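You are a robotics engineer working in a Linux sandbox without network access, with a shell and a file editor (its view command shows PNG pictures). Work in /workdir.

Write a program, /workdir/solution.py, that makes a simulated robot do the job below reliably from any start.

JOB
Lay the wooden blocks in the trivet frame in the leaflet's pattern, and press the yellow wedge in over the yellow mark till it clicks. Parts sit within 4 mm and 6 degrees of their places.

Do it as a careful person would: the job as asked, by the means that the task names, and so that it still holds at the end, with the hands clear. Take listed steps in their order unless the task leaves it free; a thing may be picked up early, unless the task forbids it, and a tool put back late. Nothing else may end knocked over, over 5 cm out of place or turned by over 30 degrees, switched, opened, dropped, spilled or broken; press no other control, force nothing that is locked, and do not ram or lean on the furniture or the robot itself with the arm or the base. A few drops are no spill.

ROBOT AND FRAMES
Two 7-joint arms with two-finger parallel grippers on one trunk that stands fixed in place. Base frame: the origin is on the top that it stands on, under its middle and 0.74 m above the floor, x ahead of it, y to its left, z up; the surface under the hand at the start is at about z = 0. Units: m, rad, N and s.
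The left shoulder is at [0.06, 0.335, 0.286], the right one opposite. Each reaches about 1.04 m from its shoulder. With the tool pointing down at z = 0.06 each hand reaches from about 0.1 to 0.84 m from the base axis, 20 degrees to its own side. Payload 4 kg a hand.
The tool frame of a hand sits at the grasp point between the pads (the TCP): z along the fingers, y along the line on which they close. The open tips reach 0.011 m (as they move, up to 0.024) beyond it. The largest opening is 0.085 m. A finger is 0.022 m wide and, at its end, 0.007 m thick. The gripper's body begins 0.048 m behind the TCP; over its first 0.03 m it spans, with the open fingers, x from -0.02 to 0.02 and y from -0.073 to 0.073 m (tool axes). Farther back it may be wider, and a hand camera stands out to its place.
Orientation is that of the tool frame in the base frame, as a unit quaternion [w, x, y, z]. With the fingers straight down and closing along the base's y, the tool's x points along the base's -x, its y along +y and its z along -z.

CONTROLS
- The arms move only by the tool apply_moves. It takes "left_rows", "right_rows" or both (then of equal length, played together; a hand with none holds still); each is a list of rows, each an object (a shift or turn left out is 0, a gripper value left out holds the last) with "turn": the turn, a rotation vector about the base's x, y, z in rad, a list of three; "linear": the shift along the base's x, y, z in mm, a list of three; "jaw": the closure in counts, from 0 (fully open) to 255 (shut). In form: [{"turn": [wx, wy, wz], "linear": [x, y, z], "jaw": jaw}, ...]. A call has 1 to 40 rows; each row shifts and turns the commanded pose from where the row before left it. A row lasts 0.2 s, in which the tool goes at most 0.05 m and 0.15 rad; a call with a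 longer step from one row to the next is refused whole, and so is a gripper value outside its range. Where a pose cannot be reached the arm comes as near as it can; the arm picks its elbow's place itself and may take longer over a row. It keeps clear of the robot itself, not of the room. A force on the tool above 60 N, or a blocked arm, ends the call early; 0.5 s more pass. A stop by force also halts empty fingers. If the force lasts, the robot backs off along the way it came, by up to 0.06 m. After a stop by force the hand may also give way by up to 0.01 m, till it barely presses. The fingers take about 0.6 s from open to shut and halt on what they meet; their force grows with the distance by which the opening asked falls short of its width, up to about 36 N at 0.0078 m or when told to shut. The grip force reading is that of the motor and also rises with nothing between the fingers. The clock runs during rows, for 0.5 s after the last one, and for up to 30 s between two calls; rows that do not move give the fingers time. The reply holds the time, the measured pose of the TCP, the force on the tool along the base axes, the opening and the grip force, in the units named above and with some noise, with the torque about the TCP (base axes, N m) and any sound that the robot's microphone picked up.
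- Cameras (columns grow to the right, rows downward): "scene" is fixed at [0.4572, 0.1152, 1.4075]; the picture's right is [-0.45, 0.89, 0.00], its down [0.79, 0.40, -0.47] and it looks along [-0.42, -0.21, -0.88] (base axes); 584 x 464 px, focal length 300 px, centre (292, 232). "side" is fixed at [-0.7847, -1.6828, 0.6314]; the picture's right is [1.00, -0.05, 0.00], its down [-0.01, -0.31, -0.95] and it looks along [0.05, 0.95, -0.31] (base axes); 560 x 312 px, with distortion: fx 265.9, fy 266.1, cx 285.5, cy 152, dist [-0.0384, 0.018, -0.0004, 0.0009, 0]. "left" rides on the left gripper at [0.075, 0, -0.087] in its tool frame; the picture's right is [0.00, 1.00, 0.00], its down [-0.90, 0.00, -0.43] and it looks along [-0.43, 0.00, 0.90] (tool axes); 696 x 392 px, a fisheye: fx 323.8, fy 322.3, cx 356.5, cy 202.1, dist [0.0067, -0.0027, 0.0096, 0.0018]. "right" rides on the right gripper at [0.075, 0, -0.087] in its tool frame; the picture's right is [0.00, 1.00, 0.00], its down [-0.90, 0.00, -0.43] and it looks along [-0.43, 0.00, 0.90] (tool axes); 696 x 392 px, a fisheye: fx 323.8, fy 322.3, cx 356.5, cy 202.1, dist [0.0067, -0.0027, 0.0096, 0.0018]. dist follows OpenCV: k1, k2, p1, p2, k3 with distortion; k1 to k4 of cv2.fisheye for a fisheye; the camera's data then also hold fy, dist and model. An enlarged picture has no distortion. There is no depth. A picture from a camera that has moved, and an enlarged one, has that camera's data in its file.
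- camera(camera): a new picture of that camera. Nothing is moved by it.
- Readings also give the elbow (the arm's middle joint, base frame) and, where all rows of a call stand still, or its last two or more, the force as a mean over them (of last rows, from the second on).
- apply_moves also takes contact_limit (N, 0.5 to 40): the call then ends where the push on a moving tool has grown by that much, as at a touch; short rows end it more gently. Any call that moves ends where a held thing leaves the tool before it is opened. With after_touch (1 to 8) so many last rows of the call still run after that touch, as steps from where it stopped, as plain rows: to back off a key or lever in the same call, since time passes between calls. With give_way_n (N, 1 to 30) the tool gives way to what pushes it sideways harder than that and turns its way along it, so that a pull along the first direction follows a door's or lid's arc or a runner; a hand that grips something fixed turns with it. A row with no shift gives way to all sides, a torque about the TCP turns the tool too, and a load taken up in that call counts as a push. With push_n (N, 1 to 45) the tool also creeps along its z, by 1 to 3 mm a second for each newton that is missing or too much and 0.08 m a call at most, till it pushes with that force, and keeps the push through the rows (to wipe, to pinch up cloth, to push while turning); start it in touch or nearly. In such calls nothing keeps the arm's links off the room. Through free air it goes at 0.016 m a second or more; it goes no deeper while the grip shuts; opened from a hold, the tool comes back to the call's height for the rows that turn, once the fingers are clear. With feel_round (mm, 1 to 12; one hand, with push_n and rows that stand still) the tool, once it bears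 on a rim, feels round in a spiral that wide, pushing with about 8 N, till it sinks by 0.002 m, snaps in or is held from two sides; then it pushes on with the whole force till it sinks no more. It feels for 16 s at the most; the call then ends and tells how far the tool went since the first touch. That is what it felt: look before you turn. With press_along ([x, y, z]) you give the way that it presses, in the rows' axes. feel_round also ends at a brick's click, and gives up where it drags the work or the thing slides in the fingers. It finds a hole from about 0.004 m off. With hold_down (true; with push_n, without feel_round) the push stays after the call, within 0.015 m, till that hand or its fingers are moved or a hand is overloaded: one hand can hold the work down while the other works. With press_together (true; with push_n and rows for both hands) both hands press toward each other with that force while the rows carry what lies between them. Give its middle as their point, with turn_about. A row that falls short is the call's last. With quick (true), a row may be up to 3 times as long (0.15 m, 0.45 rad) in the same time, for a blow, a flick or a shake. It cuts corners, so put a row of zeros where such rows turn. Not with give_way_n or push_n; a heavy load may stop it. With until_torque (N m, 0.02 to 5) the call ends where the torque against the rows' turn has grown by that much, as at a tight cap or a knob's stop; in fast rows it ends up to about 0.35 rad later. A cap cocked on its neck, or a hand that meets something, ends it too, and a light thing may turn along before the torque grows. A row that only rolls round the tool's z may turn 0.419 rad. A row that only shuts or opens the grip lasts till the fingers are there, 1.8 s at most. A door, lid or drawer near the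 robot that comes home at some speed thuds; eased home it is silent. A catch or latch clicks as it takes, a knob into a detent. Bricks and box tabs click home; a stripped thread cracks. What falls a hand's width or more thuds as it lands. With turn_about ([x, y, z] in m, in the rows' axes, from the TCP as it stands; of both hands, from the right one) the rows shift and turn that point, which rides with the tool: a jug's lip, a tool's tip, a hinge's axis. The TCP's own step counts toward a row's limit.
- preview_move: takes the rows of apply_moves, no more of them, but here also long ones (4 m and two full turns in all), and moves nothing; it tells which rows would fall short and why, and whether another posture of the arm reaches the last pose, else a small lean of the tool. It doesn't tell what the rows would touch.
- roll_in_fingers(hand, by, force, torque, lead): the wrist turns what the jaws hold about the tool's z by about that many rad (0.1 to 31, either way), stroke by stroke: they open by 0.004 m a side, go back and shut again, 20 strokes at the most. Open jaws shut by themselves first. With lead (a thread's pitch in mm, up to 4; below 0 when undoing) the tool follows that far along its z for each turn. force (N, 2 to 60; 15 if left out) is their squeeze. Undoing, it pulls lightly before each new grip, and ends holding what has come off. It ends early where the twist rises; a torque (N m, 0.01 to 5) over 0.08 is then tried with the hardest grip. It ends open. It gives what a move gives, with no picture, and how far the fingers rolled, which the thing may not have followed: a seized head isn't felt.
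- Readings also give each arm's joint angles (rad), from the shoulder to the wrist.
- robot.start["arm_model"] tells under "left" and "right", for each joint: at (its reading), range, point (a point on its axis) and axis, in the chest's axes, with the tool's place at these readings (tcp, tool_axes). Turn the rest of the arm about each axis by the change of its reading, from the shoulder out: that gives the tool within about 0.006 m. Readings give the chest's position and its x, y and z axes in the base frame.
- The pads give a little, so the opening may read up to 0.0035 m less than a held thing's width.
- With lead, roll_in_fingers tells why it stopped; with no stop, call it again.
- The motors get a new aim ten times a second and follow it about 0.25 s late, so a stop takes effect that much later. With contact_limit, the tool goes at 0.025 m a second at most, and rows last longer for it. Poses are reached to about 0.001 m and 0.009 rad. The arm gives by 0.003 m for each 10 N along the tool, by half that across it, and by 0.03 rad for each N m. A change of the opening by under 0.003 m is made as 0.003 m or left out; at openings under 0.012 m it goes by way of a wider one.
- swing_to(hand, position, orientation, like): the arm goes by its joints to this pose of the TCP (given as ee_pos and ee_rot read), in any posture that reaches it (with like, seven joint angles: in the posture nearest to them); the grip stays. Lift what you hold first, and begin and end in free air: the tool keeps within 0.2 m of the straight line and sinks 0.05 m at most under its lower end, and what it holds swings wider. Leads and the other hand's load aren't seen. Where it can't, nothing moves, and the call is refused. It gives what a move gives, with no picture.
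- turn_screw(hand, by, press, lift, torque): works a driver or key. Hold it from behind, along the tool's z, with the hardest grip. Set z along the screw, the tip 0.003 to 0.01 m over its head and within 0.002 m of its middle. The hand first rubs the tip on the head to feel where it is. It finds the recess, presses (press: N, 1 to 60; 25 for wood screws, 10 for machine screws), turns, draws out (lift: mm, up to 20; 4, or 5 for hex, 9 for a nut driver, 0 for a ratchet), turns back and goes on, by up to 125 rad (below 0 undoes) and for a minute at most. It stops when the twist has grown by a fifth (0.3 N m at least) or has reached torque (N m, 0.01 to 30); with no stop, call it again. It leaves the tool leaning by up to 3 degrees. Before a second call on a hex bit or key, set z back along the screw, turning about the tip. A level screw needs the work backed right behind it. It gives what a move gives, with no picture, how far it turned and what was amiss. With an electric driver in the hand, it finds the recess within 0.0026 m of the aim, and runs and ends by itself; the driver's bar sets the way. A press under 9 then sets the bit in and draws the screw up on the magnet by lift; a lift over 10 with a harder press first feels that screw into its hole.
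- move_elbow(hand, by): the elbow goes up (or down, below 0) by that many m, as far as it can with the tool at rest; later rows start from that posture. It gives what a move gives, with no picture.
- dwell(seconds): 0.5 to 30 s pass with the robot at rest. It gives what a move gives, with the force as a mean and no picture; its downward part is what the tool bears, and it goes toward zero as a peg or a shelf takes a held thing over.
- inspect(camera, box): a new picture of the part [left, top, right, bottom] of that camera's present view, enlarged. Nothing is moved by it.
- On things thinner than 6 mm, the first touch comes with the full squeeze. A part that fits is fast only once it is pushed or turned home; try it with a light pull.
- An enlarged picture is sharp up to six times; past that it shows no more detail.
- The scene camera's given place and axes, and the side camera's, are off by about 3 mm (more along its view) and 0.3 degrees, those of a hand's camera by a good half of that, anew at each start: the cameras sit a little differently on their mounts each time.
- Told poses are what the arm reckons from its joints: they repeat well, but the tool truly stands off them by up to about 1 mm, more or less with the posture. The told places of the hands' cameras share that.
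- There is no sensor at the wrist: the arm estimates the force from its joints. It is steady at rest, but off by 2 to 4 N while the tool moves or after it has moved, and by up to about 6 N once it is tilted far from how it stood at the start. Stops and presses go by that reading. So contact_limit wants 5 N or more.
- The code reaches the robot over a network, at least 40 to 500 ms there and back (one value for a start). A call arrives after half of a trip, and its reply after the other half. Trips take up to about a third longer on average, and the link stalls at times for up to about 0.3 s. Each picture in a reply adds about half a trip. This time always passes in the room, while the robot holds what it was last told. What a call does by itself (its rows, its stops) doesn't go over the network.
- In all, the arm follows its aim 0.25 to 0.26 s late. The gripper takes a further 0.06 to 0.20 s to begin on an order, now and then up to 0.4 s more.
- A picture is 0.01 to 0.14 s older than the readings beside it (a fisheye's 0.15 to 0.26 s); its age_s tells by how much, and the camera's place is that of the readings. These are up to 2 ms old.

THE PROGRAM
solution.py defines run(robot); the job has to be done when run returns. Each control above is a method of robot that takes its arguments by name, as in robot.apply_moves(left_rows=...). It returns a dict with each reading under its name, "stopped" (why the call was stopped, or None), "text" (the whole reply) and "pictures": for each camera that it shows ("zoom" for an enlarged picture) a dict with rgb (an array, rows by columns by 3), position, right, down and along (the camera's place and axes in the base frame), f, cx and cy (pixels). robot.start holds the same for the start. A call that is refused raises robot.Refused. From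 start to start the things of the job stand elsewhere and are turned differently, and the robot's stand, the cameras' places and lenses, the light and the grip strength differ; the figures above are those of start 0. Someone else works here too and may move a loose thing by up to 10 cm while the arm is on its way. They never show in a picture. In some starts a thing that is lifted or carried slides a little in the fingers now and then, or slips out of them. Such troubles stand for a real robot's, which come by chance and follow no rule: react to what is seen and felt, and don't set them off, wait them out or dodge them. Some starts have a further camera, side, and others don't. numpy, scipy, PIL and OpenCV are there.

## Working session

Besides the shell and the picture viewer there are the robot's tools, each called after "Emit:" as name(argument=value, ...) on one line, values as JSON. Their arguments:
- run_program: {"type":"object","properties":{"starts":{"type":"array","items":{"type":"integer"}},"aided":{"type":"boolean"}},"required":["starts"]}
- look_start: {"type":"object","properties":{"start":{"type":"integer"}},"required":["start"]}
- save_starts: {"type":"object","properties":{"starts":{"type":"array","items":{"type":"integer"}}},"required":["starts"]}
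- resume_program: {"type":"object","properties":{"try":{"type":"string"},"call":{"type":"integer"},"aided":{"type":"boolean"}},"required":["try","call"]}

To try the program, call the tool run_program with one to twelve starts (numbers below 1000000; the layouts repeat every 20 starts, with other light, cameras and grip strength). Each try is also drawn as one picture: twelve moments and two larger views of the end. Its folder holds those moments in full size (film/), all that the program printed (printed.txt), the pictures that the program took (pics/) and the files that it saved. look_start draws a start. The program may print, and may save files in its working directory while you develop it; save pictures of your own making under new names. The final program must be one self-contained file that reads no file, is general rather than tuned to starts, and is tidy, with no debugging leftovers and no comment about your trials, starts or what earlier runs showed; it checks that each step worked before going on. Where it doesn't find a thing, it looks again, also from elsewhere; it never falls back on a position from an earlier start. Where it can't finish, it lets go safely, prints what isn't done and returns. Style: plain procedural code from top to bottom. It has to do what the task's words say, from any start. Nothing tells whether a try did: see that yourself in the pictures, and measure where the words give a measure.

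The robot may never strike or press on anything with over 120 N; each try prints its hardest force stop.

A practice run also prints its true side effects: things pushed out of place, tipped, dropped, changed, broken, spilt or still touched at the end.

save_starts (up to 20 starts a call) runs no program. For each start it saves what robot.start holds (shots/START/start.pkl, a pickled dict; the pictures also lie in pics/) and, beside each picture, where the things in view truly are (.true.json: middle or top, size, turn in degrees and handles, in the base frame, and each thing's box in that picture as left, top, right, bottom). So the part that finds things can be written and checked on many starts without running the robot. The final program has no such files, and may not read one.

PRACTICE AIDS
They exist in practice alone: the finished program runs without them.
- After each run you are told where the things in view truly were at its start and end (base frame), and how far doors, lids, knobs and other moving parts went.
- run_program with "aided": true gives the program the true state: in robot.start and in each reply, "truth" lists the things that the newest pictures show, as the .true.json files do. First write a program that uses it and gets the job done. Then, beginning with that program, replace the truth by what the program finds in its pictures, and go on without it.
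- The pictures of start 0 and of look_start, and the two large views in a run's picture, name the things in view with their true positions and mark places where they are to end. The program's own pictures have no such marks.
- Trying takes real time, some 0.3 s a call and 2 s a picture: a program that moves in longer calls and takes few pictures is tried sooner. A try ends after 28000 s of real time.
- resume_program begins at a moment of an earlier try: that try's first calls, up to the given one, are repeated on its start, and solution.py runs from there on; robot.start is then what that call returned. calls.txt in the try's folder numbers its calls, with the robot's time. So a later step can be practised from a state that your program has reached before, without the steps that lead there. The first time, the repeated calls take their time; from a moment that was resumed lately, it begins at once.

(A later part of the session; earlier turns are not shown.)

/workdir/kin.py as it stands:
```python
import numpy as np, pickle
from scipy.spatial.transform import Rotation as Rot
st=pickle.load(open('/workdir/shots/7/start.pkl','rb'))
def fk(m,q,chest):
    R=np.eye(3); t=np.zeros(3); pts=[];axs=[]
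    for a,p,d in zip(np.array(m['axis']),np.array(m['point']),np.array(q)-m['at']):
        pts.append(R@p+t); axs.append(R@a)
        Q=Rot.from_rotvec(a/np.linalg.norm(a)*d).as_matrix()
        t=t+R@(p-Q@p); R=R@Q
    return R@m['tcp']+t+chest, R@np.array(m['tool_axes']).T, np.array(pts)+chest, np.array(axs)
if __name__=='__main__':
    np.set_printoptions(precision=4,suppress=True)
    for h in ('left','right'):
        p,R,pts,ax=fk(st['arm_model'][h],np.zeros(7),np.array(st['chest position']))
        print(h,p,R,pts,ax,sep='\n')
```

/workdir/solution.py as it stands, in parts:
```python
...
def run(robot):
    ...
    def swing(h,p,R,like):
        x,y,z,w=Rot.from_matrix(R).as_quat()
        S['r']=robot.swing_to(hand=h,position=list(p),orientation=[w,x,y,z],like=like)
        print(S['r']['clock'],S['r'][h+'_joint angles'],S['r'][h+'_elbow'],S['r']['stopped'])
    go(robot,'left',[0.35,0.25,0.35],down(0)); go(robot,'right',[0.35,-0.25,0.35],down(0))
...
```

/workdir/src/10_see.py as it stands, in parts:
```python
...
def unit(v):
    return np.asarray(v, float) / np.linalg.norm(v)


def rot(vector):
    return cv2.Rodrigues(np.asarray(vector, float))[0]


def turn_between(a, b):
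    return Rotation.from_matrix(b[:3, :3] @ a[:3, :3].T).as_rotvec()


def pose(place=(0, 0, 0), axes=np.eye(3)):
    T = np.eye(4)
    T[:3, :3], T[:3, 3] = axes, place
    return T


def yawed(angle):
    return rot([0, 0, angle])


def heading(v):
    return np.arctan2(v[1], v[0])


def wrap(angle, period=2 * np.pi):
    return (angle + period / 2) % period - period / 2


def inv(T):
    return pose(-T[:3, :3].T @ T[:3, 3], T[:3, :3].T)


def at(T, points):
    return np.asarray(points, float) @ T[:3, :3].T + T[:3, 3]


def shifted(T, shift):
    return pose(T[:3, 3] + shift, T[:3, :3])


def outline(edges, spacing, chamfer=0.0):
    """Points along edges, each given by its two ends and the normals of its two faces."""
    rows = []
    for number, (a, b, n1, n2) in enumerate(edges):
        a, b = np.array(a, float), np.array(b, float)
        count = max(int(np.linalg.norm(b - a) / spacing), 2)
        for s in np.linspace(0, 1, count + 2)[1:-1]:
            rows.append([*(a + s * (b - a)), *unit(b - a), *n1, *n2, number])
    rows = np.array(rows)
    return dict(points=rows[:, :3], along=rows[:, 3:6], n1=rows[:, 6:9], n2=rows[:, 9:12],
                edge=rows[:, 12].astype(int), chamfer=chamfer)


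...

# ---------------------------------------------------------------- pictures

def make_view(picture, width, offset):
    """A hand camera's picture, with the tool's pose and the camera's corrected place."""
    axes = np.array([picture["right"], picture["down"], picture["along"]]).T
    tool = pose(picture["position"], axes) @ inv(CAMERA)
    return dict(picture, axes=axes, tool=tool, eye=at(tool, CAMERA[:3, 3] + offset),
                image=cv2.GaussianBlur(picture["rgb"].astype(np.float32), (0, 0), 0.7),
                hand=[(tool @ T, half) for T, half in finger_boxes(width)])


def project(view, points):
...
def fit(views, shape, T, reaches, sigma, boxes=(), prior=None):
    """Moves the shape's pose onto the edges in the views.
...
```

```bash
cd /workdir && cat > src/00_head.py <<'E'
"""Lays the wooden blocks in the trivet frame as the leaflet shows and locks them with the wedge."""
import itertools

import cv2
import numpy as np
from numpy.linalg import norm
from scipy import ndimage
from scipy.spatial.transform import Rotation

# The robot.
SIDE = dict(left=1, right=-1)
SHOULDER = np.array([0.06, 0.335, 0.286])
UPPER_ARM, FOREARM, WRIST = 0.4208, 0.3143, 0.3095
FINGER = 0.007
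OPEN = 0.085
CAMERA = np.array([[0, -0.9026, -0.4305, 0.075], [1, 0, 0, 0], [0, -0.4305, 0.9026, -0.087], [0, 0, 0, 1]])

# The kit, as half sizes. The frame's pose is the middle of its floor, with x toward the yellow mark.
HALF = dict(long=np.array([0.02975, 0.01475, 0.011]), square=np.array([0.01475, 0.01475, 0.011]),
            wedge=np.array([0.0595, 0.007, 0.011]))
OUTSIDE, INSIDE = np.array([0.1075, 0.0705]), np.array([0.0975, 0.0605])
WALL, MARK, CELL = 0.008, 0.0145, 0.03
ROWS, COLUMNS = 4, 6

UP = np.array([0, 0, 1.0])
FAINT = 1.0


E
python - <<'E'
import re
s=open('/workdir/src/10_see.py').read()
s=s.replace('np.linalg.norm','norm')
s=s.replace('''def outline(edges''','''def span(x, y, z):
    """A box, as its pose and half size, from its range along each axis."""
    ranges = np.array([x, y, z])
    return pose(ranges.mean(1)), abs(ranges[:, 1] - ranges[:, 0]) / 2


def carried(T, boxes, margin=0.0):
    return [(T @ B, half + margin) for B, half in boxes]


def gap(first, second):
    """The least gap between two lists of boxes, below zero where they overlap."""
    if not first or not second:
        return 1.0
    i, j = np.indices((len(first), len(second))).reshape(2, -1)
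    (A, a), (B, b) = [[np.array(column)[k] for column in zip(*boxes)] for boxes, k in ((first, i), (second, j))]
    u, v = A[:, :3, :3].transpose(0, 2, 1), B[:, :3, :3].transpose(0, 2, 1)
    axes = np.concatenate([u, v, np.cross(u[:, :, None], v[:, None]).reshape(-1, 9, 3) + 1e-9], 1)
    axes /= norm(axes, axis=2, keepdims=True)
    apart = abs(axes @ (A - B)[:, :3, 3:]) - abs(axes @ A[:, :3, :3]) @ a[..., None] - abs(axes @ B[:, :3, :3]) @ b[..., None]
    return apart.max(1).min()


def fingertip(width):
    """How far the tips reach beyond the TCP at this opening."""
    return np.sqrt(0.05715 ** 2 - (width / 2 - 0.005) ** 2) - 0.0323


def finger_boxes(width):
    tip, pad = fingertip(width), width / 2
    return [span((-x, x), (s * inner, s * outer), (tip - back, tip - front)) for s in (-1, 1)
            for x, inner, outer, front, back in ((0.011, pad, pad + FINGER, 0, 0.007),
                                                 (0.0135, pad, pad + 0.0135, 0.007, 0.04),
                                                 (0.02, 0.003 + 0.3 * width, 0.062 + 0.14 * width, 0.038, 0.09))]


def body_boxes():
    """The gripper's body with the wrist, the camera and the housing above it."""
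    return [span((-0.057, 0.04), (-0.016, 0.016), (-0.125, -0.075)), span((-0.038, 0.038), (-0.04, 0.04), (-0.35, -0.075)),
            span((0.04, 0.105), (-0.016, 0.016), (-0.125, -0.077)), span((0, 0.088), (-0.052, 0.052), (-0.165, -0.128))]


def outline(edges''')
s=s.replace("hand=[(tool @ T, half) for T, half in finger_boxes(width)])","hand=carried(tool, finger_boxes(width), 0.0012))")
s+='''

def camera_offset(view, width):
    """How far the camera sits off its given place, told by where it sees the fingers' edges."""
    edges, x, pad = [], [1, 0, 0], width / 2
    for s in (-1, 1):
        edges += [([face, s * (pad + y), back], [face, s * (pad + y), front], x, x) for face, y, back, front in
                  ((0.011, 0.00184, -0.02, 0.004), (0.011, 0.00706, -0.02, -0.003), (-0.011, 0.00035, -0.018, 0.002))]
        edges += [([0.011, s * (pad + 0.0025), z], [0.011, s * (pad + 0.0065), z], x, x) for z in (-0.0262, 0.0082)]
    shape, view = outline(edges, 0.001), dict(view, hand=[])
    T, _ = max((fit([view], shape, view["tool"] @ pose(guess), [0.0015, 0.001, 0.001, 0.0005], [0.03] * 3 + [1e-6] * 3)
                for guess in itertools.product((-0.002, 0, 0.002), repeat=3)), key=lambda result: result[1])
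    return -at(inv(view["tool"]), T[:3, 3])


'''
open('/workdir/src/10_see.py','w').write(s)
E
cat > src/20_arms.py <<'E'
# ---------------------------------------------------------------- arms

def other(hand):
    return "right" if hand == "left" else "left"


def tool(job, hand):
    w, x, y, z = job["now"][hand + "_ee_rot"]
    return pose(job["now"][hand + "_ee_pos"], Rotation.from_quat([x, y, z, w]).as_matrix())


def opening(job, hand):
    return job["now"][hand + "_width"]


def jaw_for(width):
    return int(round(np.interp(width, [0, 0.0151, 0.0315, 0.0451, 0.0653, 0.0852], [255, 210, 160, 120, 60, 0])))


def downward(place, facing, lean=(0, 0, 0)):
    """A tool pose with the fingers down and the camera on the side of this heading."""
    return pose(place, rot(lean) @ yawed(facing) @ np.diag([1.0, -1, -1]))


def from_shoulder(hand, T):
    return at(T, [0, 0, -WRIST]) - SHOULDER * [1, SIDE[hand], 1]


def joints(hand, T):
    """The joint angles that reach a tool pose with the elbow up."""
    wrist = from_shoulder(hand, T)
    elbow = np.arccos(np.clip((wrist @ wrist - UPPER_ARM ** 2 - FOREARM ** 2) / (2 * UPPER_ARM * FOREARM), -1, 1))
    lift = np.arccos(unit(wrist)[2]) - np.arctan2(FOREARM * np.sin(elbow), UPPER_ARM + FOREARM * np.cos(elbow))
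    rest = (yawed(heading(wrist)) @ rot([0, lift + elbow, 0])).T @ T[:3, :3] @ yawed(np.pi)
    twist, bend, roll = heading(rest[:, 2]), np.arccos(np.clip(rest[2, 2], -1, 1)), heading(rest[2] * [-1, 1, 0])
    s = -SIDE[hand]
    return np.array([s * heading(wrist), lift, 0, elbow, s * twist, bend, s * roll])


def in_reach(hand, T, slack=0.0):
    angles = joints(hand, T)
    return (np.all(abs(angles) < np.array([1.9, 1.6, 1, 2.44, 1.7, 1.9, 2.7]) + slack) and angles[3] > 0.55 - slack
            and np.hypot(*from_shoulder(hand, T)[:2]) > 0.15)


def part_box(part):
    return part["T"], HALF[part["kind"]]


def thing_boxes(job, but=None):
    """The parts and the frame, as last seen."""
    boxes = [part_box(part) for part in job["parts"] if part is not but]
    if job["frame"] is not None:
        (x, y), (inner_x, inner_y) = OUTSIDE, INSIDE
        boxes += carried(job["frame"], [span((s * inner_x, s * x), (-y, y), (-WALL, WALL)) for s in (-1, 1)]
                         + [span((-x, x), (s * inner_y, s * y), (-WALL, WALL)) for s in (-1, 1)]
                         + [span((-x, x), (-y, y), (-WALL, 0))])
    return boxes


def room_gap(job, hand, T, width):
    """How far the hand stays from the mast, the arms' feet, the leaflet and the sides of the work space."""
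    boxes = [(pose(foot, yawed(heading(T[:3, 3] - foot))), np.array([0.047, 0.047, height]))
             for foot, height in ((np.zeros(3), 1.0), (SHOULDER * [1, 1, 0], 0.34), (SHOULDER * [1, -1, 0], 0.34))]
    return gap(carried(T, finger_boxes(width) + body_boxes()), boxes + job["leaflet"] + job["bounds"])


def clearance(job, hand, T, width, but=None):
    """How much room the hand has at a pose, beyond the margin that each of its parts needs."""
    things = thing_boxes(job, but)
    board = [span((-1, 1), (-1, 1), (-1, 0.01))]
    rest = carried(job["aim"][other(hand)], finger_boxes(opening(job, other(hand))) + body_boxes())
    fingers, body = carried(T, finger_boxes(width)), carried(T, body_boxes())
    return min(gap(fingers, things) - 0.002, gap(body, things + board) - 0.006,
               gap(fingers + body, rest) - 0.008, room_gap(job, hand, T, width) - 0.012)


def take_reply(job, reply, hand):
    """Keeps a reply's readings and the commanded pose. Tells whether the call ran to its end."""
    job["now"] = reply
    done = not reply["stopped"] and "out of reach" not in reply["text"]
    if not done:
        job["aim"][hand] = tool(job, hand)
    return done


def move(job, hand, path, pace=0.035, jaw=None, still=0, **options):
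    """Takes the tool through these poses. Tells whether it got there."""
    rows = []
    for a, b in zip([job["aim"][hand], *path], path):
        shift, turn = b[:3, 3] - a[:3, 3], turn_between(a, b)
        count = int(max(norm(shift) / pace, norm(turn) / 0.14)) + 1
        rows += [dict(linear=(1000 * shift / count).tolist(), turn=(turn / count).tolist()) for _ in range(count)]
    rows += [dict(linear=[0, 0, 0]) for _ in range(still)]
    if jaw is not None:
        rows[0]["jaw"] = jaw
    job["aim"][hand] = path[-1]
    return all(take_reply(job, job["robot"].apply_moves(**{hand + "_rows": rows[i:i + 40]}, **options), hand)
               for i in range(0, len(rows), 40))


def set_jaw(job, hand, width):
    rows = [dict(jaw=jaw_for(width)), dict(linear=[0, 0, 0])]
    return take_reply(job, job["robot"].apply_moves(**{hand + "_rows": rows}), hand)


def lean_and_facing(T):
    axis = np.cross(-UP, T[:3, 2])
    lean = axis / (norm(axis) + 1e-9) * np.arctan2(norm(axis), -T[2, 2])
    return lean, heading(rot(-lean) @ T[:3, 0])


def free_path(hand, start, goal, rise, long_way):
    """Poses from start to goal that arch by rise and keep the wrist away from the shoulder."""
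    (lean0, facing0), (lean1, facing1) = lean_and_facing(start), lean_and_facing(goal)
    turn = wrap(facing1 - facing0)
    turn -= long_way * np.sign(turn) * 2 * np.pi
    least = min(np.hypot(*from_shoulder(hand, start)[:2]), np.hypot(*from_shoulder(hand, goal)[:2]), 0.28)
    count = int(max(norm(goal[:3, 3] - start[:3, 3]) / 0.03, np.hypot(turn, norm(lean1 - lean0)) / 0.13, rise / 0.01)) + 1
    path = []
    for s in np.linspace(0, 1, count + 1)[1:]:
        place = (1 - s) * start[:3, 3] + s * goal[:3, 3] + UP * rise * min(1, 4 * s, 4 - 4 * s)
        T = downward(place, facing0 + s * turn, (1 - s) * lean0 + s * lean1)
        out = from_shoulder(hand, T) * [1, 1, 0]
        path.append(shifted(T, unit(out) * max(0, least - norm(out))))
    return path


def travel(job, hand, goal, width=None):
    """Goes through free air to a pose, by the clearest of a few ways. Tells whether it got there."""
    start, held = job["aim"][hand], job["held"][hand]
    wide = max(opening(job, hand), width or 0)
    things = thing_boxes(job)
    best, best_room = None, -0.004
    for rise, long_way in itertools.product((0, 0.05, 0.12), (0, 1)):
        path = free_path(hand, start, goal, rise, long_way)
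        rolls = [joints(hand, T)[6] for T in [start, *path]]
        if abs(np.diff(rolls)).max() < 2 and all(in_reach(hand, T, 0.2) for T in path):
            room = min(clearance(job, hand, T, wide) for T in path)
            if held:
                room = min(room, gap([(T @ held["T"], HALF[held["kind"]]) for T in path], things) - 0.005)
            if room > best_room + 0.002:
                best, best_room = path, room
            if room > 0.003:
                break
    if best is None or not move(job, hand, best, 0.045, None if width is None else jaw_for(width), still=3):
        return False
    if norm(tool(job, hand)[:3, 3] - goal[:3, 3]) > 0.002:
        job["aim"][hand] = tool(job, hand)
        return move(job, hand, [goal], still=3)
    return True


def rest_pose(hand, height=0.44):
    return downward([0.36, 0.33 * SIDE[hand], height], -SIDE[hand] * np.pi / 2)


def straighten(job, hand, T):
    """Swings the arm into the elbow-up posture at this pose."""
    x, y, z, w = Rotation.from_matrix(T[:3, :3]).as_quat().tolist()
    reply = job["robot"].swing_to(hand=hand, position=T[:3, 3].tolist(), orientation=[w, x, y, z],
                                  like=joints(hand, T).tolist())
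    job["aim"][hand] = T
    return take_reply(job, reply, hand)


def park(job, hand):
    """Takes a hand up and aside, out of the other's way."""
    goal = rest_pose(hand)
    if norm(job["aim"][hand][:3, 3] - goal[:3, 3]) > 0.01 and not travel(job, hand, goal):
        move(job, hand, [shifted(job["aim"][hand], 0.08 * UP)])
        travel(job, hand, goal)
    if abs(np.array(job["now"][hand + "_joint angles"]) - joints(hand, job["aim"][hand])).max() > 0.5:
        straighten(job, hand, goal)


def look(job, hand, point=None, size=0.05):
    """A picture from a hand's camera; with a point, an enlarged one of that much round it."""
    if point is None:
        picture = job["robot"].camera(camera=hand)["pictures"][hand]
    else:
        lens = job["lens"][hand]
        camera = tool(job, hand) @ CAMERA
        middle = project(dict(lens, eye=camera[:3, 3], axes=camera[:3, :3]), point)
        reach = min(lens["f"] * size / norm(point - camera[:3, 3]), 190)
        middle = np.clip(middle, reach, np.array(lens["rgb"].shape[1::-1]) - reach)
        box = np.r_[middle - reach, middle + reach].astype(int).tolist()
        picture = job["robot"].inspect(camera=hand, box=box)["pictures"]["zoom"]
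    return dict(make_view(picture, opening(job, hand), job["offset"][hand]), name=hand)


def get_ready(job):
    """Brings both arms into a known posture and measures where their cameras sit."""
    for hand in SIDE:
        job["aim"][hand] = tool(job, hand)
        move(job, hand, [pose([0.35, 0.25 * SIDE[hand], 0.35], job["aim"][hand][:3, :3])], jaw=0)
    for hand in SIDE:
        if not straighten(job, hand, rest_pose(hand, 0.35)):
            raise RuntimeError(f"the {hand} arm could not take its working posture")
        move(job, hand, [rest_pose(hand)], still=3)
        job["offset"][hand] = camera_offset(look(job, hand), opening(job, hand))


def sweep(job, stops, x, height):
    """Pictures of the table from above, taken with each hand at these distances from the middle."""
    views = []
    for hand in SIDE:
        park(job, other(hand))
        for y in stops:
            if travel(job, hand, downward([x, y * SIDE[hand], height], -SIDE[hand] * np.pi / 2)):
                views.append(look(job, hand))
    return views


E
cat > src/99_survey.py <<'E'
def run(robot):
    import pickle
    job = dict(robot=robot, now=robot.start, aim={}, held=dict(left=None, right=None), parts=[], frame=None,
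               offset=dict(left=np.zeros(3), right=np.zeros(3)), lens=robot.start["pictures"], leaflet=[],
               bounds=[span((-1, 1), (0.5, 1), (0, 1))])
    get_ready(job)
    views = sweep(job, (0.46, 0.33, 0.19, 0.05), 0.31, 0.31)
    print(len(views), job['now']['clock'])
    pickle.dump(dict(views=[{k:v for k,v in w.items() if k!='image'} for w in views], offset=job['offset']), open('survey.pkl', 'wb'))
E
cat src/00_head.py src/10_see.py src/20_arms.py src/99_survey.py > solution.py && cat > t4.py <<'E'
from solution import *
import pickle,time
from kin import fk, st
np.set_printoptions(precision=3,suppress=True,linewidth=150)
rng=np.random.default_rng(0)
for h in SIDE:
    for k in range(3):
        T=downward([.3+rng.normal()*.03,SIDE[h]*rng.uniform(-.1,.2),.1],rng.uniform(-3,3),np.r_[rng.normal(size=2)*.3,0])
        q=joints(h,T); p,R,_,_=fk(st['arm_model'][h],q,np.array(st['chest position']))
        l,f=lean_and_facing(T)
        print(h,q,p-T[:3,3],turn_between(T,pose(p,R)),abs(downward(T[:3,3],f,l)-T).max())
job = dict(now=dict(left_width=.085,right_width=.085), aim={h:rest_pose(h) for h in SIDE}, parts=[dict(kind='long',T=pose([.3,.05*i,.02])) for i in range(15)], frame=pose([.25,0,.019]),leaflet=[], bounds=[span((-1, 1), (0.5, 1), (0, 1))])
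t=time.time()
for y in (.46,.33,.19,.05):
    for h in SIDE:
        T=downward([.31,y*SIDE[h],.31],-SIDE[h]*np.pi/2); print(h,y,in_reach(h,T),round(clearance(job,h,T,.085),3))
print((time.time()-t)/8)
E
python t4.py
```

```text
left [ 1.08   0.532  0.     1.924 -0.259  0.653 -1.47 ] [-0.086 -0.051 -0.   ] [ 0.044 -0.082 -2.929] 9.72572272717187e-10
left [ 0.945  0.347  0.     2.501 -2.094  0.207 -1.893] [-0.09 -0.07 -0.  ] [-0.533  0.739  1.481] 8.906000381614376e-10
left [ 1.315  0.592  0.     1.887 -0.642  0.597 -2.298] [-0.203 -0.058 -0.   ] [-0.142  0.543 -0.691] 9.371870501873047e-10
right [ 0.417  0.454  0.     2.162  0.336  0.795 -0.101] [ 0.058 -0.127 -0.   ] [-0.357 -0.158  0.385] 8.947993457297798e-10
right [ 0.854  0.668  0.     1.678  0.344  0.926 -0.396] [ 0.125 -0.104 -0.   ] [-0.378 -0.433 -0.316] 9.56634438331605e-10
right [ 0.595  0.384  0.     2.223 -0.123  0.671 -2.188] [-0.027  0.045 -0.   ] [0.28  0.19  1.685] 9.740522555201636e-10
left 0.46 True -0.029
right 0.46 True 0.135
left 0.33 True 0.101
right 0.33 True 0.117
left 0.19 True 0.156
right 0.19 True 0.156
left 0.05 True 0.162
right 0.05 True 0.162
0.002339959144592285
```

```bash
cd /workdir && python kin.py | awk 'NR<=3||(NR>=13&&NR<=22)||NR>=32'; cat > t5.py <<'E'
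from solution import *
from kin import fk, st
np.set_printoptions(precision=3,suppress=True,linewidth=150)
for h in SIDE:
    q=np.array([.3,.4,0,1.8,.3,.8,.5]); p,R,_,_=fk(st['arm_model'][h],q,np.array(st['chest position']))
    print(h,joints(h,pose(p,R)))
E
python t5.py
```

```text
left
[0.0599 0.3286 1.3303]
[[-1.      0.0001 -0.    ]
[[ 0.      0.     -1.    ]
 [-0.      1.      0.    ]
 [ 0.     -0.      1.    ]
 [-0.0001  1.      0.    ]
 [ 0.     -0.0001  1.    ]
 [-0.0001  1.      0.    ]
 [-0.      0.      1.    ]]
right
[ 0.0599 -0.3287  1.3304]
[[-1. -0.  0.]
[[ 0.      0.      1.    ]
 [ 0.      1.      0.    ]
 [-0.     -0.0001 -1.    ]
 [ 0.0001  1.     -0.0001]
 [-0.0001 -0.0001 -1.    ]
 [-0.      1.     -0.    ]
 [-0.     -0.     -1.    ]]
left [ 0.315  0.404  0.     1.796 -0.302  0.804 -0.484]
right [ 0.314  0.403  0.     1.796 -0.302  0.804 -0.485]
```

```bash
cd /workdir && python - <<'E'
s=open('src/20_arms.py').read()
s=s.replace("""    s = -SIDE[hand]
    return np.array([s * heading(wrist), lift, 0, elbow, s * twist, bend, s * roll])""","""    s = SIDE[hand]
    return np.array([-s * heading(wrist), lift, 0, elbow, s * twist, bend, s * roll])""")
open('src/20_arms.py','w').write(s)
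E
cat src/00_head.py src/10_see.py src/20_arms.py src/99_survey.py > solution.py && python t5.py
```

```text
left [0.315 0.404 0.    1.796 0.302 0.804 0.484]
right [0.314 0.403 0.    1.796 0.302 0.804 0.485]
```

Emit:
run_program(starts=[0,2,5,9,15,16,12,17])

```text
start 0: the program ran to its end; ended at 38 s after 23 calls; force stops 0; side effects: none; picture: runs/008_start0/film.png
truly, at the start (base frame, m): trivet frame middle [0.267, -0.024, 0.017], turned -7.0 degrees; long walnut block middle [0.252, -0.417, 0.021], turned -150.0 degrees; long maple block middle [0.356, -0.156, 0.021], turned -95.0 degrees; long cherry block middle [0.453, -0.32, 0.021], turned -66.0 degrees; square maple block middle [0.217, 0.33, 0.021], turned 62.0 degrees; long cherry block middle [0.344, 0.323, 0.021], turned 168.0 degrees; long walnut block middle [0.339, -0.239, 0.021], turned 48.0 degrees; square maple block middle [0.264, -0.247, 0.021], turned -163.0 degrees; square cherry block middle [0.286, 0.148, 0.021], turned -165.0 degrees; long walnut block middle [0.136, 0.24, 0.011], turned -13.0 degrees; long maple block middle [0.387, -0.397, 0.021], turned -28.0 degrees; square cherry block middle [0.3, 0.26, 0.021], turned -94.0 degrees; long maple block middle [0.489, 0.063, 0.021], turned 96.0 degrees; long cherry block middle [0.424, 0.028, 0.021], turned -111.0 degrees; long walnut block middle [0.172, -0.303, 0.017], turned 16.0 degrees; locking wedge middle [0.43, -0.097, 0.017], turned 30.0 degrees
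truly, at the end (base frame, m): trivet frame middle [0.267, -0.024, 0.017], turned -7.0 degrees; long walnut block middle [0.252, -0.417, 0.021], turned -150.0 degrees; long maple block middle [0.356, -0.156, 0.021], turned -95.0 degrees; long cherry block middle [0.453, -0.32, 0.021], turned -66.0 degrees; square maple block middle [0.217, 0.33, 0.021], turned 62.0 degrees; long cherry block middle [0.344, 0.323, 0.021], turned 168.0 degrees; long walnut block middle [0.339, -0.239, 0.021], turned 48.0 degrees; square maple block middle [0.264, -0.247, 0.021], turned -163.0 degrees; square cherry block middle [0.286, 0.148, 0.021], turned -165.0 degrees; long walnut block middle [0.136, 0.24, 0.011], turned -13.0 degrees; long maple block middle [0.387, -0.397, 0.021], turned -28.0 degrees; square cherry block middle [0.3, 0.26, 0.021], turned -94.0 degrees; long maple block middle [0.489, 0.063, 0.021], turned 96.0 degrees; long cherry block middle [0.424, 0.028, 0.021], turned -111.0 degrees; long walnut block middle [0.172, -0.303, 0.017], turned 16.0 degrees; locking wedge middle [0.43, -0.097, 0.017], turned 30.0 degrees
7 37.5

start 2: the program ran to its end; ended at 52 s after 23 calls; force stops 0; side effects: none; picture: runs/008_start2/film.png
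truly, at the start (base frame, m): trivet frame middle [0.231, -0.196, 0.019], turned 114.0 degrees; long walnut block middle [0.338, -0.457, 0.021], turned 79.0 degrees; long maple block middle [0.415, -0.25, 0.021], turned -170.0 degrees; long cherry block middle [0.449, -0.39, 0.021], turned -161.0 degrees; square maple block middle [0.258, 0.311, 0.021], turned 85.0 degrees; long cherry block middle [0.396, 0.216, 0.021], turned 135.0 degrees; long walnut block middle [0.48, -0.093, 0.021], turned -49.0 degrees; square maple block middle [0.153, -0.383, 0.011], turned 155.0 degrees; square cherry block middle [0.301, 0.046, 0.021], turned -47.0 degrees; long walnut block middle [0.137, 0.167, 0.011], turned -84.0 degrees; long maple block middle [0.341, -0.372, 0.021], turned 124.0 degrees; square cherry block middle [0.298, 0.212, 0.021], turned -94.0 degrees; long maple block middle [0.398, 0.033, 0.021], turned 53.0 degrees; long cherry block middle [0.394, 0.115, 0.021], turned -122.0 degrees; long walnut block middle [0.207, -0.373, 0.021], turned -81.0 degrees; locking wedge middle [0.419, -0.078, 0.021], turned 0.0 degrees
truly, at the end (base frame, m): trivet frame middle [0.231, -0.196, 0.019], turned 114.0 degrees; long walnut block middle [0.338, -0.457, 0.021], turned 79.0 degrees; long maple block middle [0.415, -0.25, 0.021], turned -170.0 degrees; long cherry block middle [0.449, -0.39, 0.021], turned -161.0 degrees; square maple block middle [0.258, 0.311, 0.021], turned 85.0 degrees; long cherry block middle [0.396, 0.216, 0.021], turned 135.0 degrees; long walnut block middle [0.48, -0.093, 0.021], turned -49.0 degrees; square maple block middle [0.153, -0.383, 0.011], turned 155.0 degrees; square cherry block middle [0.301, 0.046, 0.021], turned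 -47.0 degrees; long walnut block middle [0.137, 0.167, 0.011], turned -84.0 degrees; long maple block middle [0.341, -0.372, 0.021], turned 124.0 degrees; square cherry block middle [0.298, 0.212, 0.021], turned -94.0 degrees; long maple block middle [0.398, 0.033, 0.021], turned 53.0 degrees; long cherry block middle [0.394, 0.115, 0.021], turned -122.0 degrees; long walnut block middle [0.207, -0.373, 0.021], turned -81.0 degrees; locking wedge middle [0.419, -0.078, 0.021], turned 0.0 degrees
7 51.3

start 5: the program ran to its end; ended at 38 s after 23 calls; force stops 0; side effects: none; picture: runs/008_start5/film.png
truly, at the start (base frame, m): trivet frame middle [0.285, -0.13, 0.019], turned -90.0 degrees; long walnut block middle [0.259, -0.516, 0.021], turned -124.0 degrees; long maple block middle [0.459, -0.206, 0.021], turned 90.0 degrees; long cherry block middle [0.296, -0.297, 0.021], turned -113.0 degrees; square maple block middle [0.147, 0.15, 0.011], turned -80.0 degrees; long cherry block middle [0.307, 0.239, 0.021], turned -38.0 degrees; long walnut block middle [0.384, -0.283, 0.021], turned -66.0 degrees; square maple block middle [0.159, -0.316, 0.011], turned 104.0 degrees; square cherry block middle [0.31, 0.037, 0.021], turned 76.0 degrees; long walnut block middle [0.222, 0.233, 0.021], turned -63.0 degrees; long maple block middle [0.394, -0.512, 0.021], turned -106.0 degrees; square cherry block middle [0.296, 0.088, 0.021], turned 1.0 degrees; long maple block middle [0.431, -0.021, 0.021], turned 12.0 degrees; long cherry block middle [0.395, 0.056, 0.021], turned 44.0 degrees; long walnut block middle [0.157, -0.457, 0.011], turned 144.0 degrees; locking wedge middle [0.451, -0.107, 0.017], turned -101.0 degrees
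truly, at the end (base frame, m): trivet frame middle [0.285, -0.13, 0.019], turned -90.0 degrees; long walnut block middle [0.259, -0.516, 0.021], turned -124.0 degrees; long maple block middle [0.459, -0.206, 0.021], turned 90.0 degrees; long cherry block middle [0.296, -0.297, 0.021], turned -113.0 degrees; square maple block middle [0.147, 0.15, 0.011], turned -80.0 degrees; long cherry block middle [0.307, 0.239, 0.021], turned -38.0 degrees; long walnut block middle [0.384, -0.283, 0.021], turned -66.0 degrees; square maple block middle [0.159, -0.316, 0.011], turned 104.0 degrees; square cherry block middle [0.31, 0.037, 0.021], turned 76.0 degrees; long walnut block middle [0.222, 0.233, 0.021], turned -63.0 degrees; long maple block middle [0.394, -0.512, 0.021], turned -106.0 degrees; square cherry block middle [0.296, 0.088, 0.021], turned 1.0 degrees; long maple block middle [0.431, -0.021, 0.021], turned 12.0 degrees; long cherry block middle [0.395, 0.056, 0.021], turned 44.0 degrees; long walnut block middle [0.157, -0.457, 0.011], turned 144.0 degrees; locking wedge middle [0.451, -0.107, 0.017], turned -101.0 degrees
7 38.0

start 9: the program ran to its end; ended at 36 s after 23 calls; force stops 0; side effects: none; picture: runs/008_start9/film.png
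truly, at the start (base frame, m): trivet frame middle [0.265, 0.03, 0.017], turned 178.0 degrees; long walnut block middle [0.273, -0.368, 0.021], turned 26.0 degrees; long maple block middle [0.41, -0.14, 0.021], turned 93.0 degrees; long cherry block middle [0.3, -0.198, 0.021], turned -15.0 degrees; square maple block middle [0.144, 0.175, 0.011], turned 42.0 degrees; long cherry block middle [0.433, 0.24, 0.021], turned -19.0 degrees; long walnut block middle [0.388, -0.229, 0.021], turned 52.0 degrees; square maple block middle [0.199, -0.354, 0.021], turned 161.0 degrees; square cherry block middle [0.3, 0.16, 0.021], turned -89.0 degrees; long walnut block middle [0.15, 0.242, 0.011], turned 143.0 degrees; long maple block middle [0.432, -0.333, 0.021], turned 143.0 degrees; square cherry block middle [0.29, 0.317, 0.021], turned 35.0 degrees; long maple block middle [0.365, 0.16, 0.021], turned -89.0 degrees; long cherry block middle [0.44, 0.17, 0.021], turned -46.0 degrees; long walnut block middle [0.141, -0.241, 0.011], turned -52.0 degrees; locking wedge middle [0.441, 0.039, 0.017], turned -26.0 degrees
truly, at the end (base frame, m): trivet frame middle [0.265, 0.03, 0.017], turned 178.0 degrees; long walnut block middle [0.273, -0.368, 0.021], turned 26.0 degrees; long maple block middle [0.41, -0.14, 0.021], turned 93.0 degrees; long cherry block middle [0.3, -0.198, 0.021], turned -15.0 degrees; square maple block middle [0.144, 0.175, 0.011], turned 42.0 degrees; long cherry block middle [0.433, 0.24, 0.021], turned -19.0 degrees; long walnut block middle [0.388, -0.229, 0.021], turned 52.0 degrees; square maple block middle [0.199, -0.354, 0.021], turned 161.0 degrees; square cherry block middle [0.3, 0.16, 0.021], turned -89.0 degrees; long walnut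 block middle [0.15, 0.242, 0.011], turned 143.0 degrees; long maple block middle [0.432, -0.333, 0.021], turned 143.0 degrees; square cherry block middle [0.29, 0.317, 0.021], turned 35.0 degrees; long maple block middle [0.365, 0.16, 0.021], turned -89.0 degrees; long cherry block middle [0.44, 0.17, 0.021], turned -46.0 degrees; long walnut block middle [0.141, -0.241, 0.011], turned -52.0 degrees; locking wedge middle [0.441, 0.039, 0.017], turned -26.0 degrees
7 35.5

start 15: the program ran to its end; ended at 40 s after 23 calls; force stops 0; side effects: none; picture: runs/008_start15/film.png
truly, at the start (base frame, m): trivet frame middle [0.216, -0.002, 0.017], turned 1.0 degrees; long walnut block middle [0.268, -0.292, 0.021], turned 13.0 degrees; long maple block middle [0.4, -0.093, 0.021], turned -65.0 degrees; long cherry block middle [0.397, -0.264, 0.021], turned -104.0 degrees; square maple block middle [0.18, 0.348, 0.021], turned -136.0 degrees; long cherry block middle [0.379, 0.374, 0.021], turned -86.0 degrees; long walnut block middle [0.432, 0.015, 0.021], turned 137.0 degrees; square maple block middle [0.169, -0.356, 0.021], turned 162.0 degrees; square cherry block middle [0.259, 0.179, 0.021], turned 18.0 degrees; long walnut block middle [0.089, 0.215, 0.011], turned 168.0 degrees; long maple block middle [0.362, -0.355, 0.021], turned 19.0 degrees; square cherry block middle [0.25, 0.31, 0.021], turned -94.0 degrees; long maple block middle [0.316, 0.165, 0.021], turned 76.0 degrees; long cherry block middle [0.428, 0.223, 0.021], turned 124.0 degrees; long walnut block middle [0.203, -0.235, 0.021], turned 94.0 degrees; locking wedge middle [0.294, -0.16, 0.017], turned -10.0 degrees
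truly, at the end (base frame, m): trivet frame middle [0.216, -0.002, 0.017], turned 1.0 degrees; long walnut block middle [0.268, -0.292, 0.021], turned 13.0 degrees; long maple block middle [0.4, -0.093, 0.021], turned -65.0 degrees; long cherry block middle [0.397, -0.264, 0.021], turned -104.0 degrees; square maple block middle [0.18, 0.348, 0.021], turned -136.0 degrees; long cherry block middle [0.379, 0.374, 0.021], turned -86.0 degrees; long walnut block middle [0.432, 0.015, 0.021], turned 137.0 degrees; square maple block middle [0.169, -0.356, 0.021], turned 162.0 degrees; square cherry block middle [0.259, 0.179, 0.021], turned 18.0 degrees; long walnut block middle [0.089, 0.215, 0.011], turned 168.0 degrees; long maple block middle [0.362, -0.355, 0.021], turned 19.0 degrees; square cherry block middle [0.25, 0.31, 0.021], turned -94.0 degrees; long maple block middle [0.316, 0.165, 0.021], turned 76.0 degrees; long cherry block middle [0.428, 0.223, 0.021], turned 124.0 degrees; long walnut block middle [0.203, -0.235, 0.021], turned 94.0 degrees; locking wedge middle [0.294, -0.16, 0.017], turned -10.0 degrees
7 40.0

start 16: the program ran to its end; ended at 39 s after 23 calls; force stops 0; side effects: none; picture: runs/008_start16/film.png
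truly, at the start (base frame, m): trivet frame middle [0.285, -0.03, 0.019], turned -90.0 degrees; long walnut block middle [0.33, -0.404, 0.021], turned 13.0 degrees; long maple block middle [0.474, -0.239, 0.021], turned -123.0 degrees; long cherry block middle [0.3, -0.22, 0.021], turned -91.0 degrees; square maple block middle [0.172, 0.191, 0.015], turned 138.0 degrees; long cherry block middle [0.371, 0.241, 0.021], turned -175.0 degrees; long walnut block middle [0.476, -0.044, 0.021], turned 16.0 degrees; square maple block middle [0.175, -0.372, 0.011], turned 6.0 degrees; square cherry block middle [0.3, 0.16, 0.021], turned -89.0 degrees; long walnut block middle [0.168, 0.329, 0.011], turned 80.0 degrees; long maple block middle [0.371, -0.321, 0.021], turned -97.0 degrees; square cherry block middle [0.293, 0.213, 0.021], turned 158.0 degrees; long maple block middle [0.377, 0.171, 0.021], turned -79.0 degrees; long cherry block middle [0.461, 0.077, 0.021], turned 6.0 degrees; long walnut block middle [0.235, -0.228, 0.021], turned 160.0 degrees; locking wedge middle [0.396, 0.053, 0.017], turned -174.0 degrees
truly, at the end (base frame, m): trivet frame middle [0.285, -0.03, 0.019], turned -90.0 degrees; long walnut block middle [0.33, -0.404, 0.021], turned 13.0 degrees; long maple block middle [0.474, -0.239, 0.021], turned -123.0 degrees; long cherry block middle [0.3, -0.22, 0.021], turned -91.0 degrees; square maple block middle [0.172, 0.191, 0.015], turned 138.0 degrees; long cherry block middle [0.371, 0.241, 0.021], turned -175.0 degrees; long walnut block middle [0.476, -0.044, 0.021], turned 16.0 degrees; square maple block middle [0.175, -0.372, 0.011], turned 6.0 degrees; square cherry block middle [0.3, 0.16, 0.021], turned -89.0 degrees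; long walnut block middle [0.168, 0.329, 0.011], turned 80.0 degrees; long maple block middle [0.371, -0.321, 0.021], turned -97.0 degrees; square cherry block middle [0.293, 0.213, 0.021], turned 158.0 degrees; long maple block middle [0.377, 0.171, 0.021], turned -79.0 degrees; long cherry block middle [0.461, 0.077, 0.021], turned 6.0 degrees; long walnut block middle [0.235, -0.228, 0.021], turned 160.0 degrees; locking wedge middle [0.396, 0.053, 0.017], turned -174.0 degrees
7 38.7

start 12: the program ran to its end; ended at 38 s after 23 calls; force stops 0; side effects: none; picture: runs/008_start12/film.png
truly, at the start (base frame, m): trivet frame middle [0.266, 0.067, 0.019], turned -64.0 degrees; long walnut block middle [0.384, -0.294, 0.021], turned -8.0 degrees; long maple block middle [0.351, -0.111, 0.021], turned 98.0 degrees; long cherry block middle [0.481, -0.221, 0.021], turned 86.0 degrees; square maple block middle [0.201, 0.436, 0.021], turned 25.0 degrees; long cherry block middle [0.372, 0.402, 0.021], turned 78.0 degrees; long walnut block middle [0.47, -0.037, 0.021], turned 78.0 degrees; square maple block middle [0.189, -0.192, 0.019], turned -38.0 degrees; square cherry block middle [0.3, 0.26, 0.021], turned -89.0 degrees; long walnut block middle [0.135, 0.257, 0.011], turned -141.0 degrees; long maple block middle [0.421, -0.224, 0.021], turned -94.0 degrees; square cherry block middle [0.286, 0.435, 0.021], turned -65.0 degrees; long maple block middle [0.478, 0.267, 0.021], turned 5.0 degrees; long cherry block middle [0.429, 0.196, 0.021], turned -96.0 degrees; long walnut block middle [0.186, -0.259, 0.019], turned 16.0 degrees; locking wedge middle [0.42, 0.07, 0.021], turned 0.0 degrees
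truly, at the end (base frame, m): trivet frame middle [0.266, 0.067, 0.019], turned -64.0 degrees; long walnut block middle [0.384, -0.294, 0.021], turned -8.0 degrees; long maple block middle [0.351, -0.111, 0.021], turned 98.0 degrees; long cherry block middle [0.481, -0.221, 0.021], turned 86.0 degrees; square maple block middle [0.201, 0.436, 0.021], turned 25.0 degrees; long cherry block middle [0.372, 0.402, 0.021], turned 78.0 degrees; long walnut block middle [0.47, -0.037, 0.021], turned 78.0 degrees; square maple block middle [0.189, -0.192, 0.019], turned -38.0 degrees; square cherry block middle [0.3, 0.26, 0.021], turned -89.0 degrees; long walnut block middle [0.135, 0.257, 0.011], turned -141.0 degrees; long maple block middle [0.421, -0.224, 0.021], turned -94.0 degrees; square cherry block middle [0.286, 0.435, 0.021], turned -65.0 degrees; long maple block middle [0.478, 0.267, 0.021], turned 5.0 degrees; long cherry block middle [0.429, 0.196, 0.021], turned -96.0 degrees; long walnut block middle [0.186, -0.259, 0.019], turned 16.0 degrees; locking wedge middle [0.42, 0.07, 0.021], turned 0.0 degrees
7 37.7

start 17: the program ran to its end; ended at 45 s after 24 calls; force stops 0; side effects: none; picture: runs/008_start17/film.png
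truly, at the start (base frame, m): trivet frame middle [0.235, 0.02, 0.019], turned -90.0 degrees; long walnut block middle [0.331, -0.333, 0.021], turned 70.0 degrees; long maple block middle [0.423, -0.006, 0.021], turned -86.0 degrees; long cherry block middle [0.25, -0.17, 0.021], turned -91.0 degrees; square maple block middle [0.127, 0.393, 0.015], turned 15.0 degrees; long cherry block middle [0.413, 0.3, 0.021], turned 7.0 degrees; long walnut block middle [0.428, -0.181, 0.021], turned -66.0 degrees; square maple block middle [0.1, -0.236, 0.011], turned -120.0 degrees; square cherry block middle [0.249, 0.376, 0.021], turned 118.0 degrees; long walnut block middle [0.223, 0.247, 0.021], turned 111.0 degrees; long maple block middle [0.245, -0.354, 0.021], turned 12.0 degrees; square cherry block middle [0.237, 0.162, 0.021], turned -116.0 degrees; long maple block middle [0.315, 0.21, 0.021], turned -89.0 degrees; long cherry block middle [0.394, 0.171, 0.021], turned -37.0 degrees; long walnut block middle [0.166, -0.32, 0.021], turned 164.0 degrees; locking wedge middle [0.335, -0.035, 0.017], turned -176.0 degrees
truly, at the end (base frame, m): trivet frame middle [0.235, 0.02, 0.019], turned -90.0 degrees; long walnut block middle [0.331, -0.333, 0.021], turned 70.0 degrees; long maple block middle [0.423, -0.006, 0.021], turned -86.0 degrees; long cherry block middle [0.25, -0.17, 0.021], turned -91.0 degrees; square maple block middle [0.127, 0.393, 0.015], turned 15.0 degrees; long cherry block middle [0.413, 0.3, 0.021], turned 7.0 degrees; long walnut block middle [0.428, -0.181, 0.021], turned -66.0 degrees; square maple block middle [0.1, -0.236, 0.011], turned -120.0 degrees; square cherry block middle [0.249, 0.376, 0.021], turned 118.0 degrees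; long walnut block middle [0.223, 0.247, 0.021], turned 111.0 degrees; long maple block middle [0.245, -0.354, 0.021], turned 12.0 degrees; square cherry block middle [0.237, 0.162, 0.021], turned -116.0 degrees; long maple block middle [0.315, 0.21, 0.021], turned -89.0 degrees; long cherry block middle [0.394, 0.171, 0.021], turned -37.0 degrees; long walnut block middle [0.166, -0.32, 0.021], turned 164.0 degrees; locking wedge middle [0.335, -0.035, 0.017], turned -176.0 degrees
7 44.2
```

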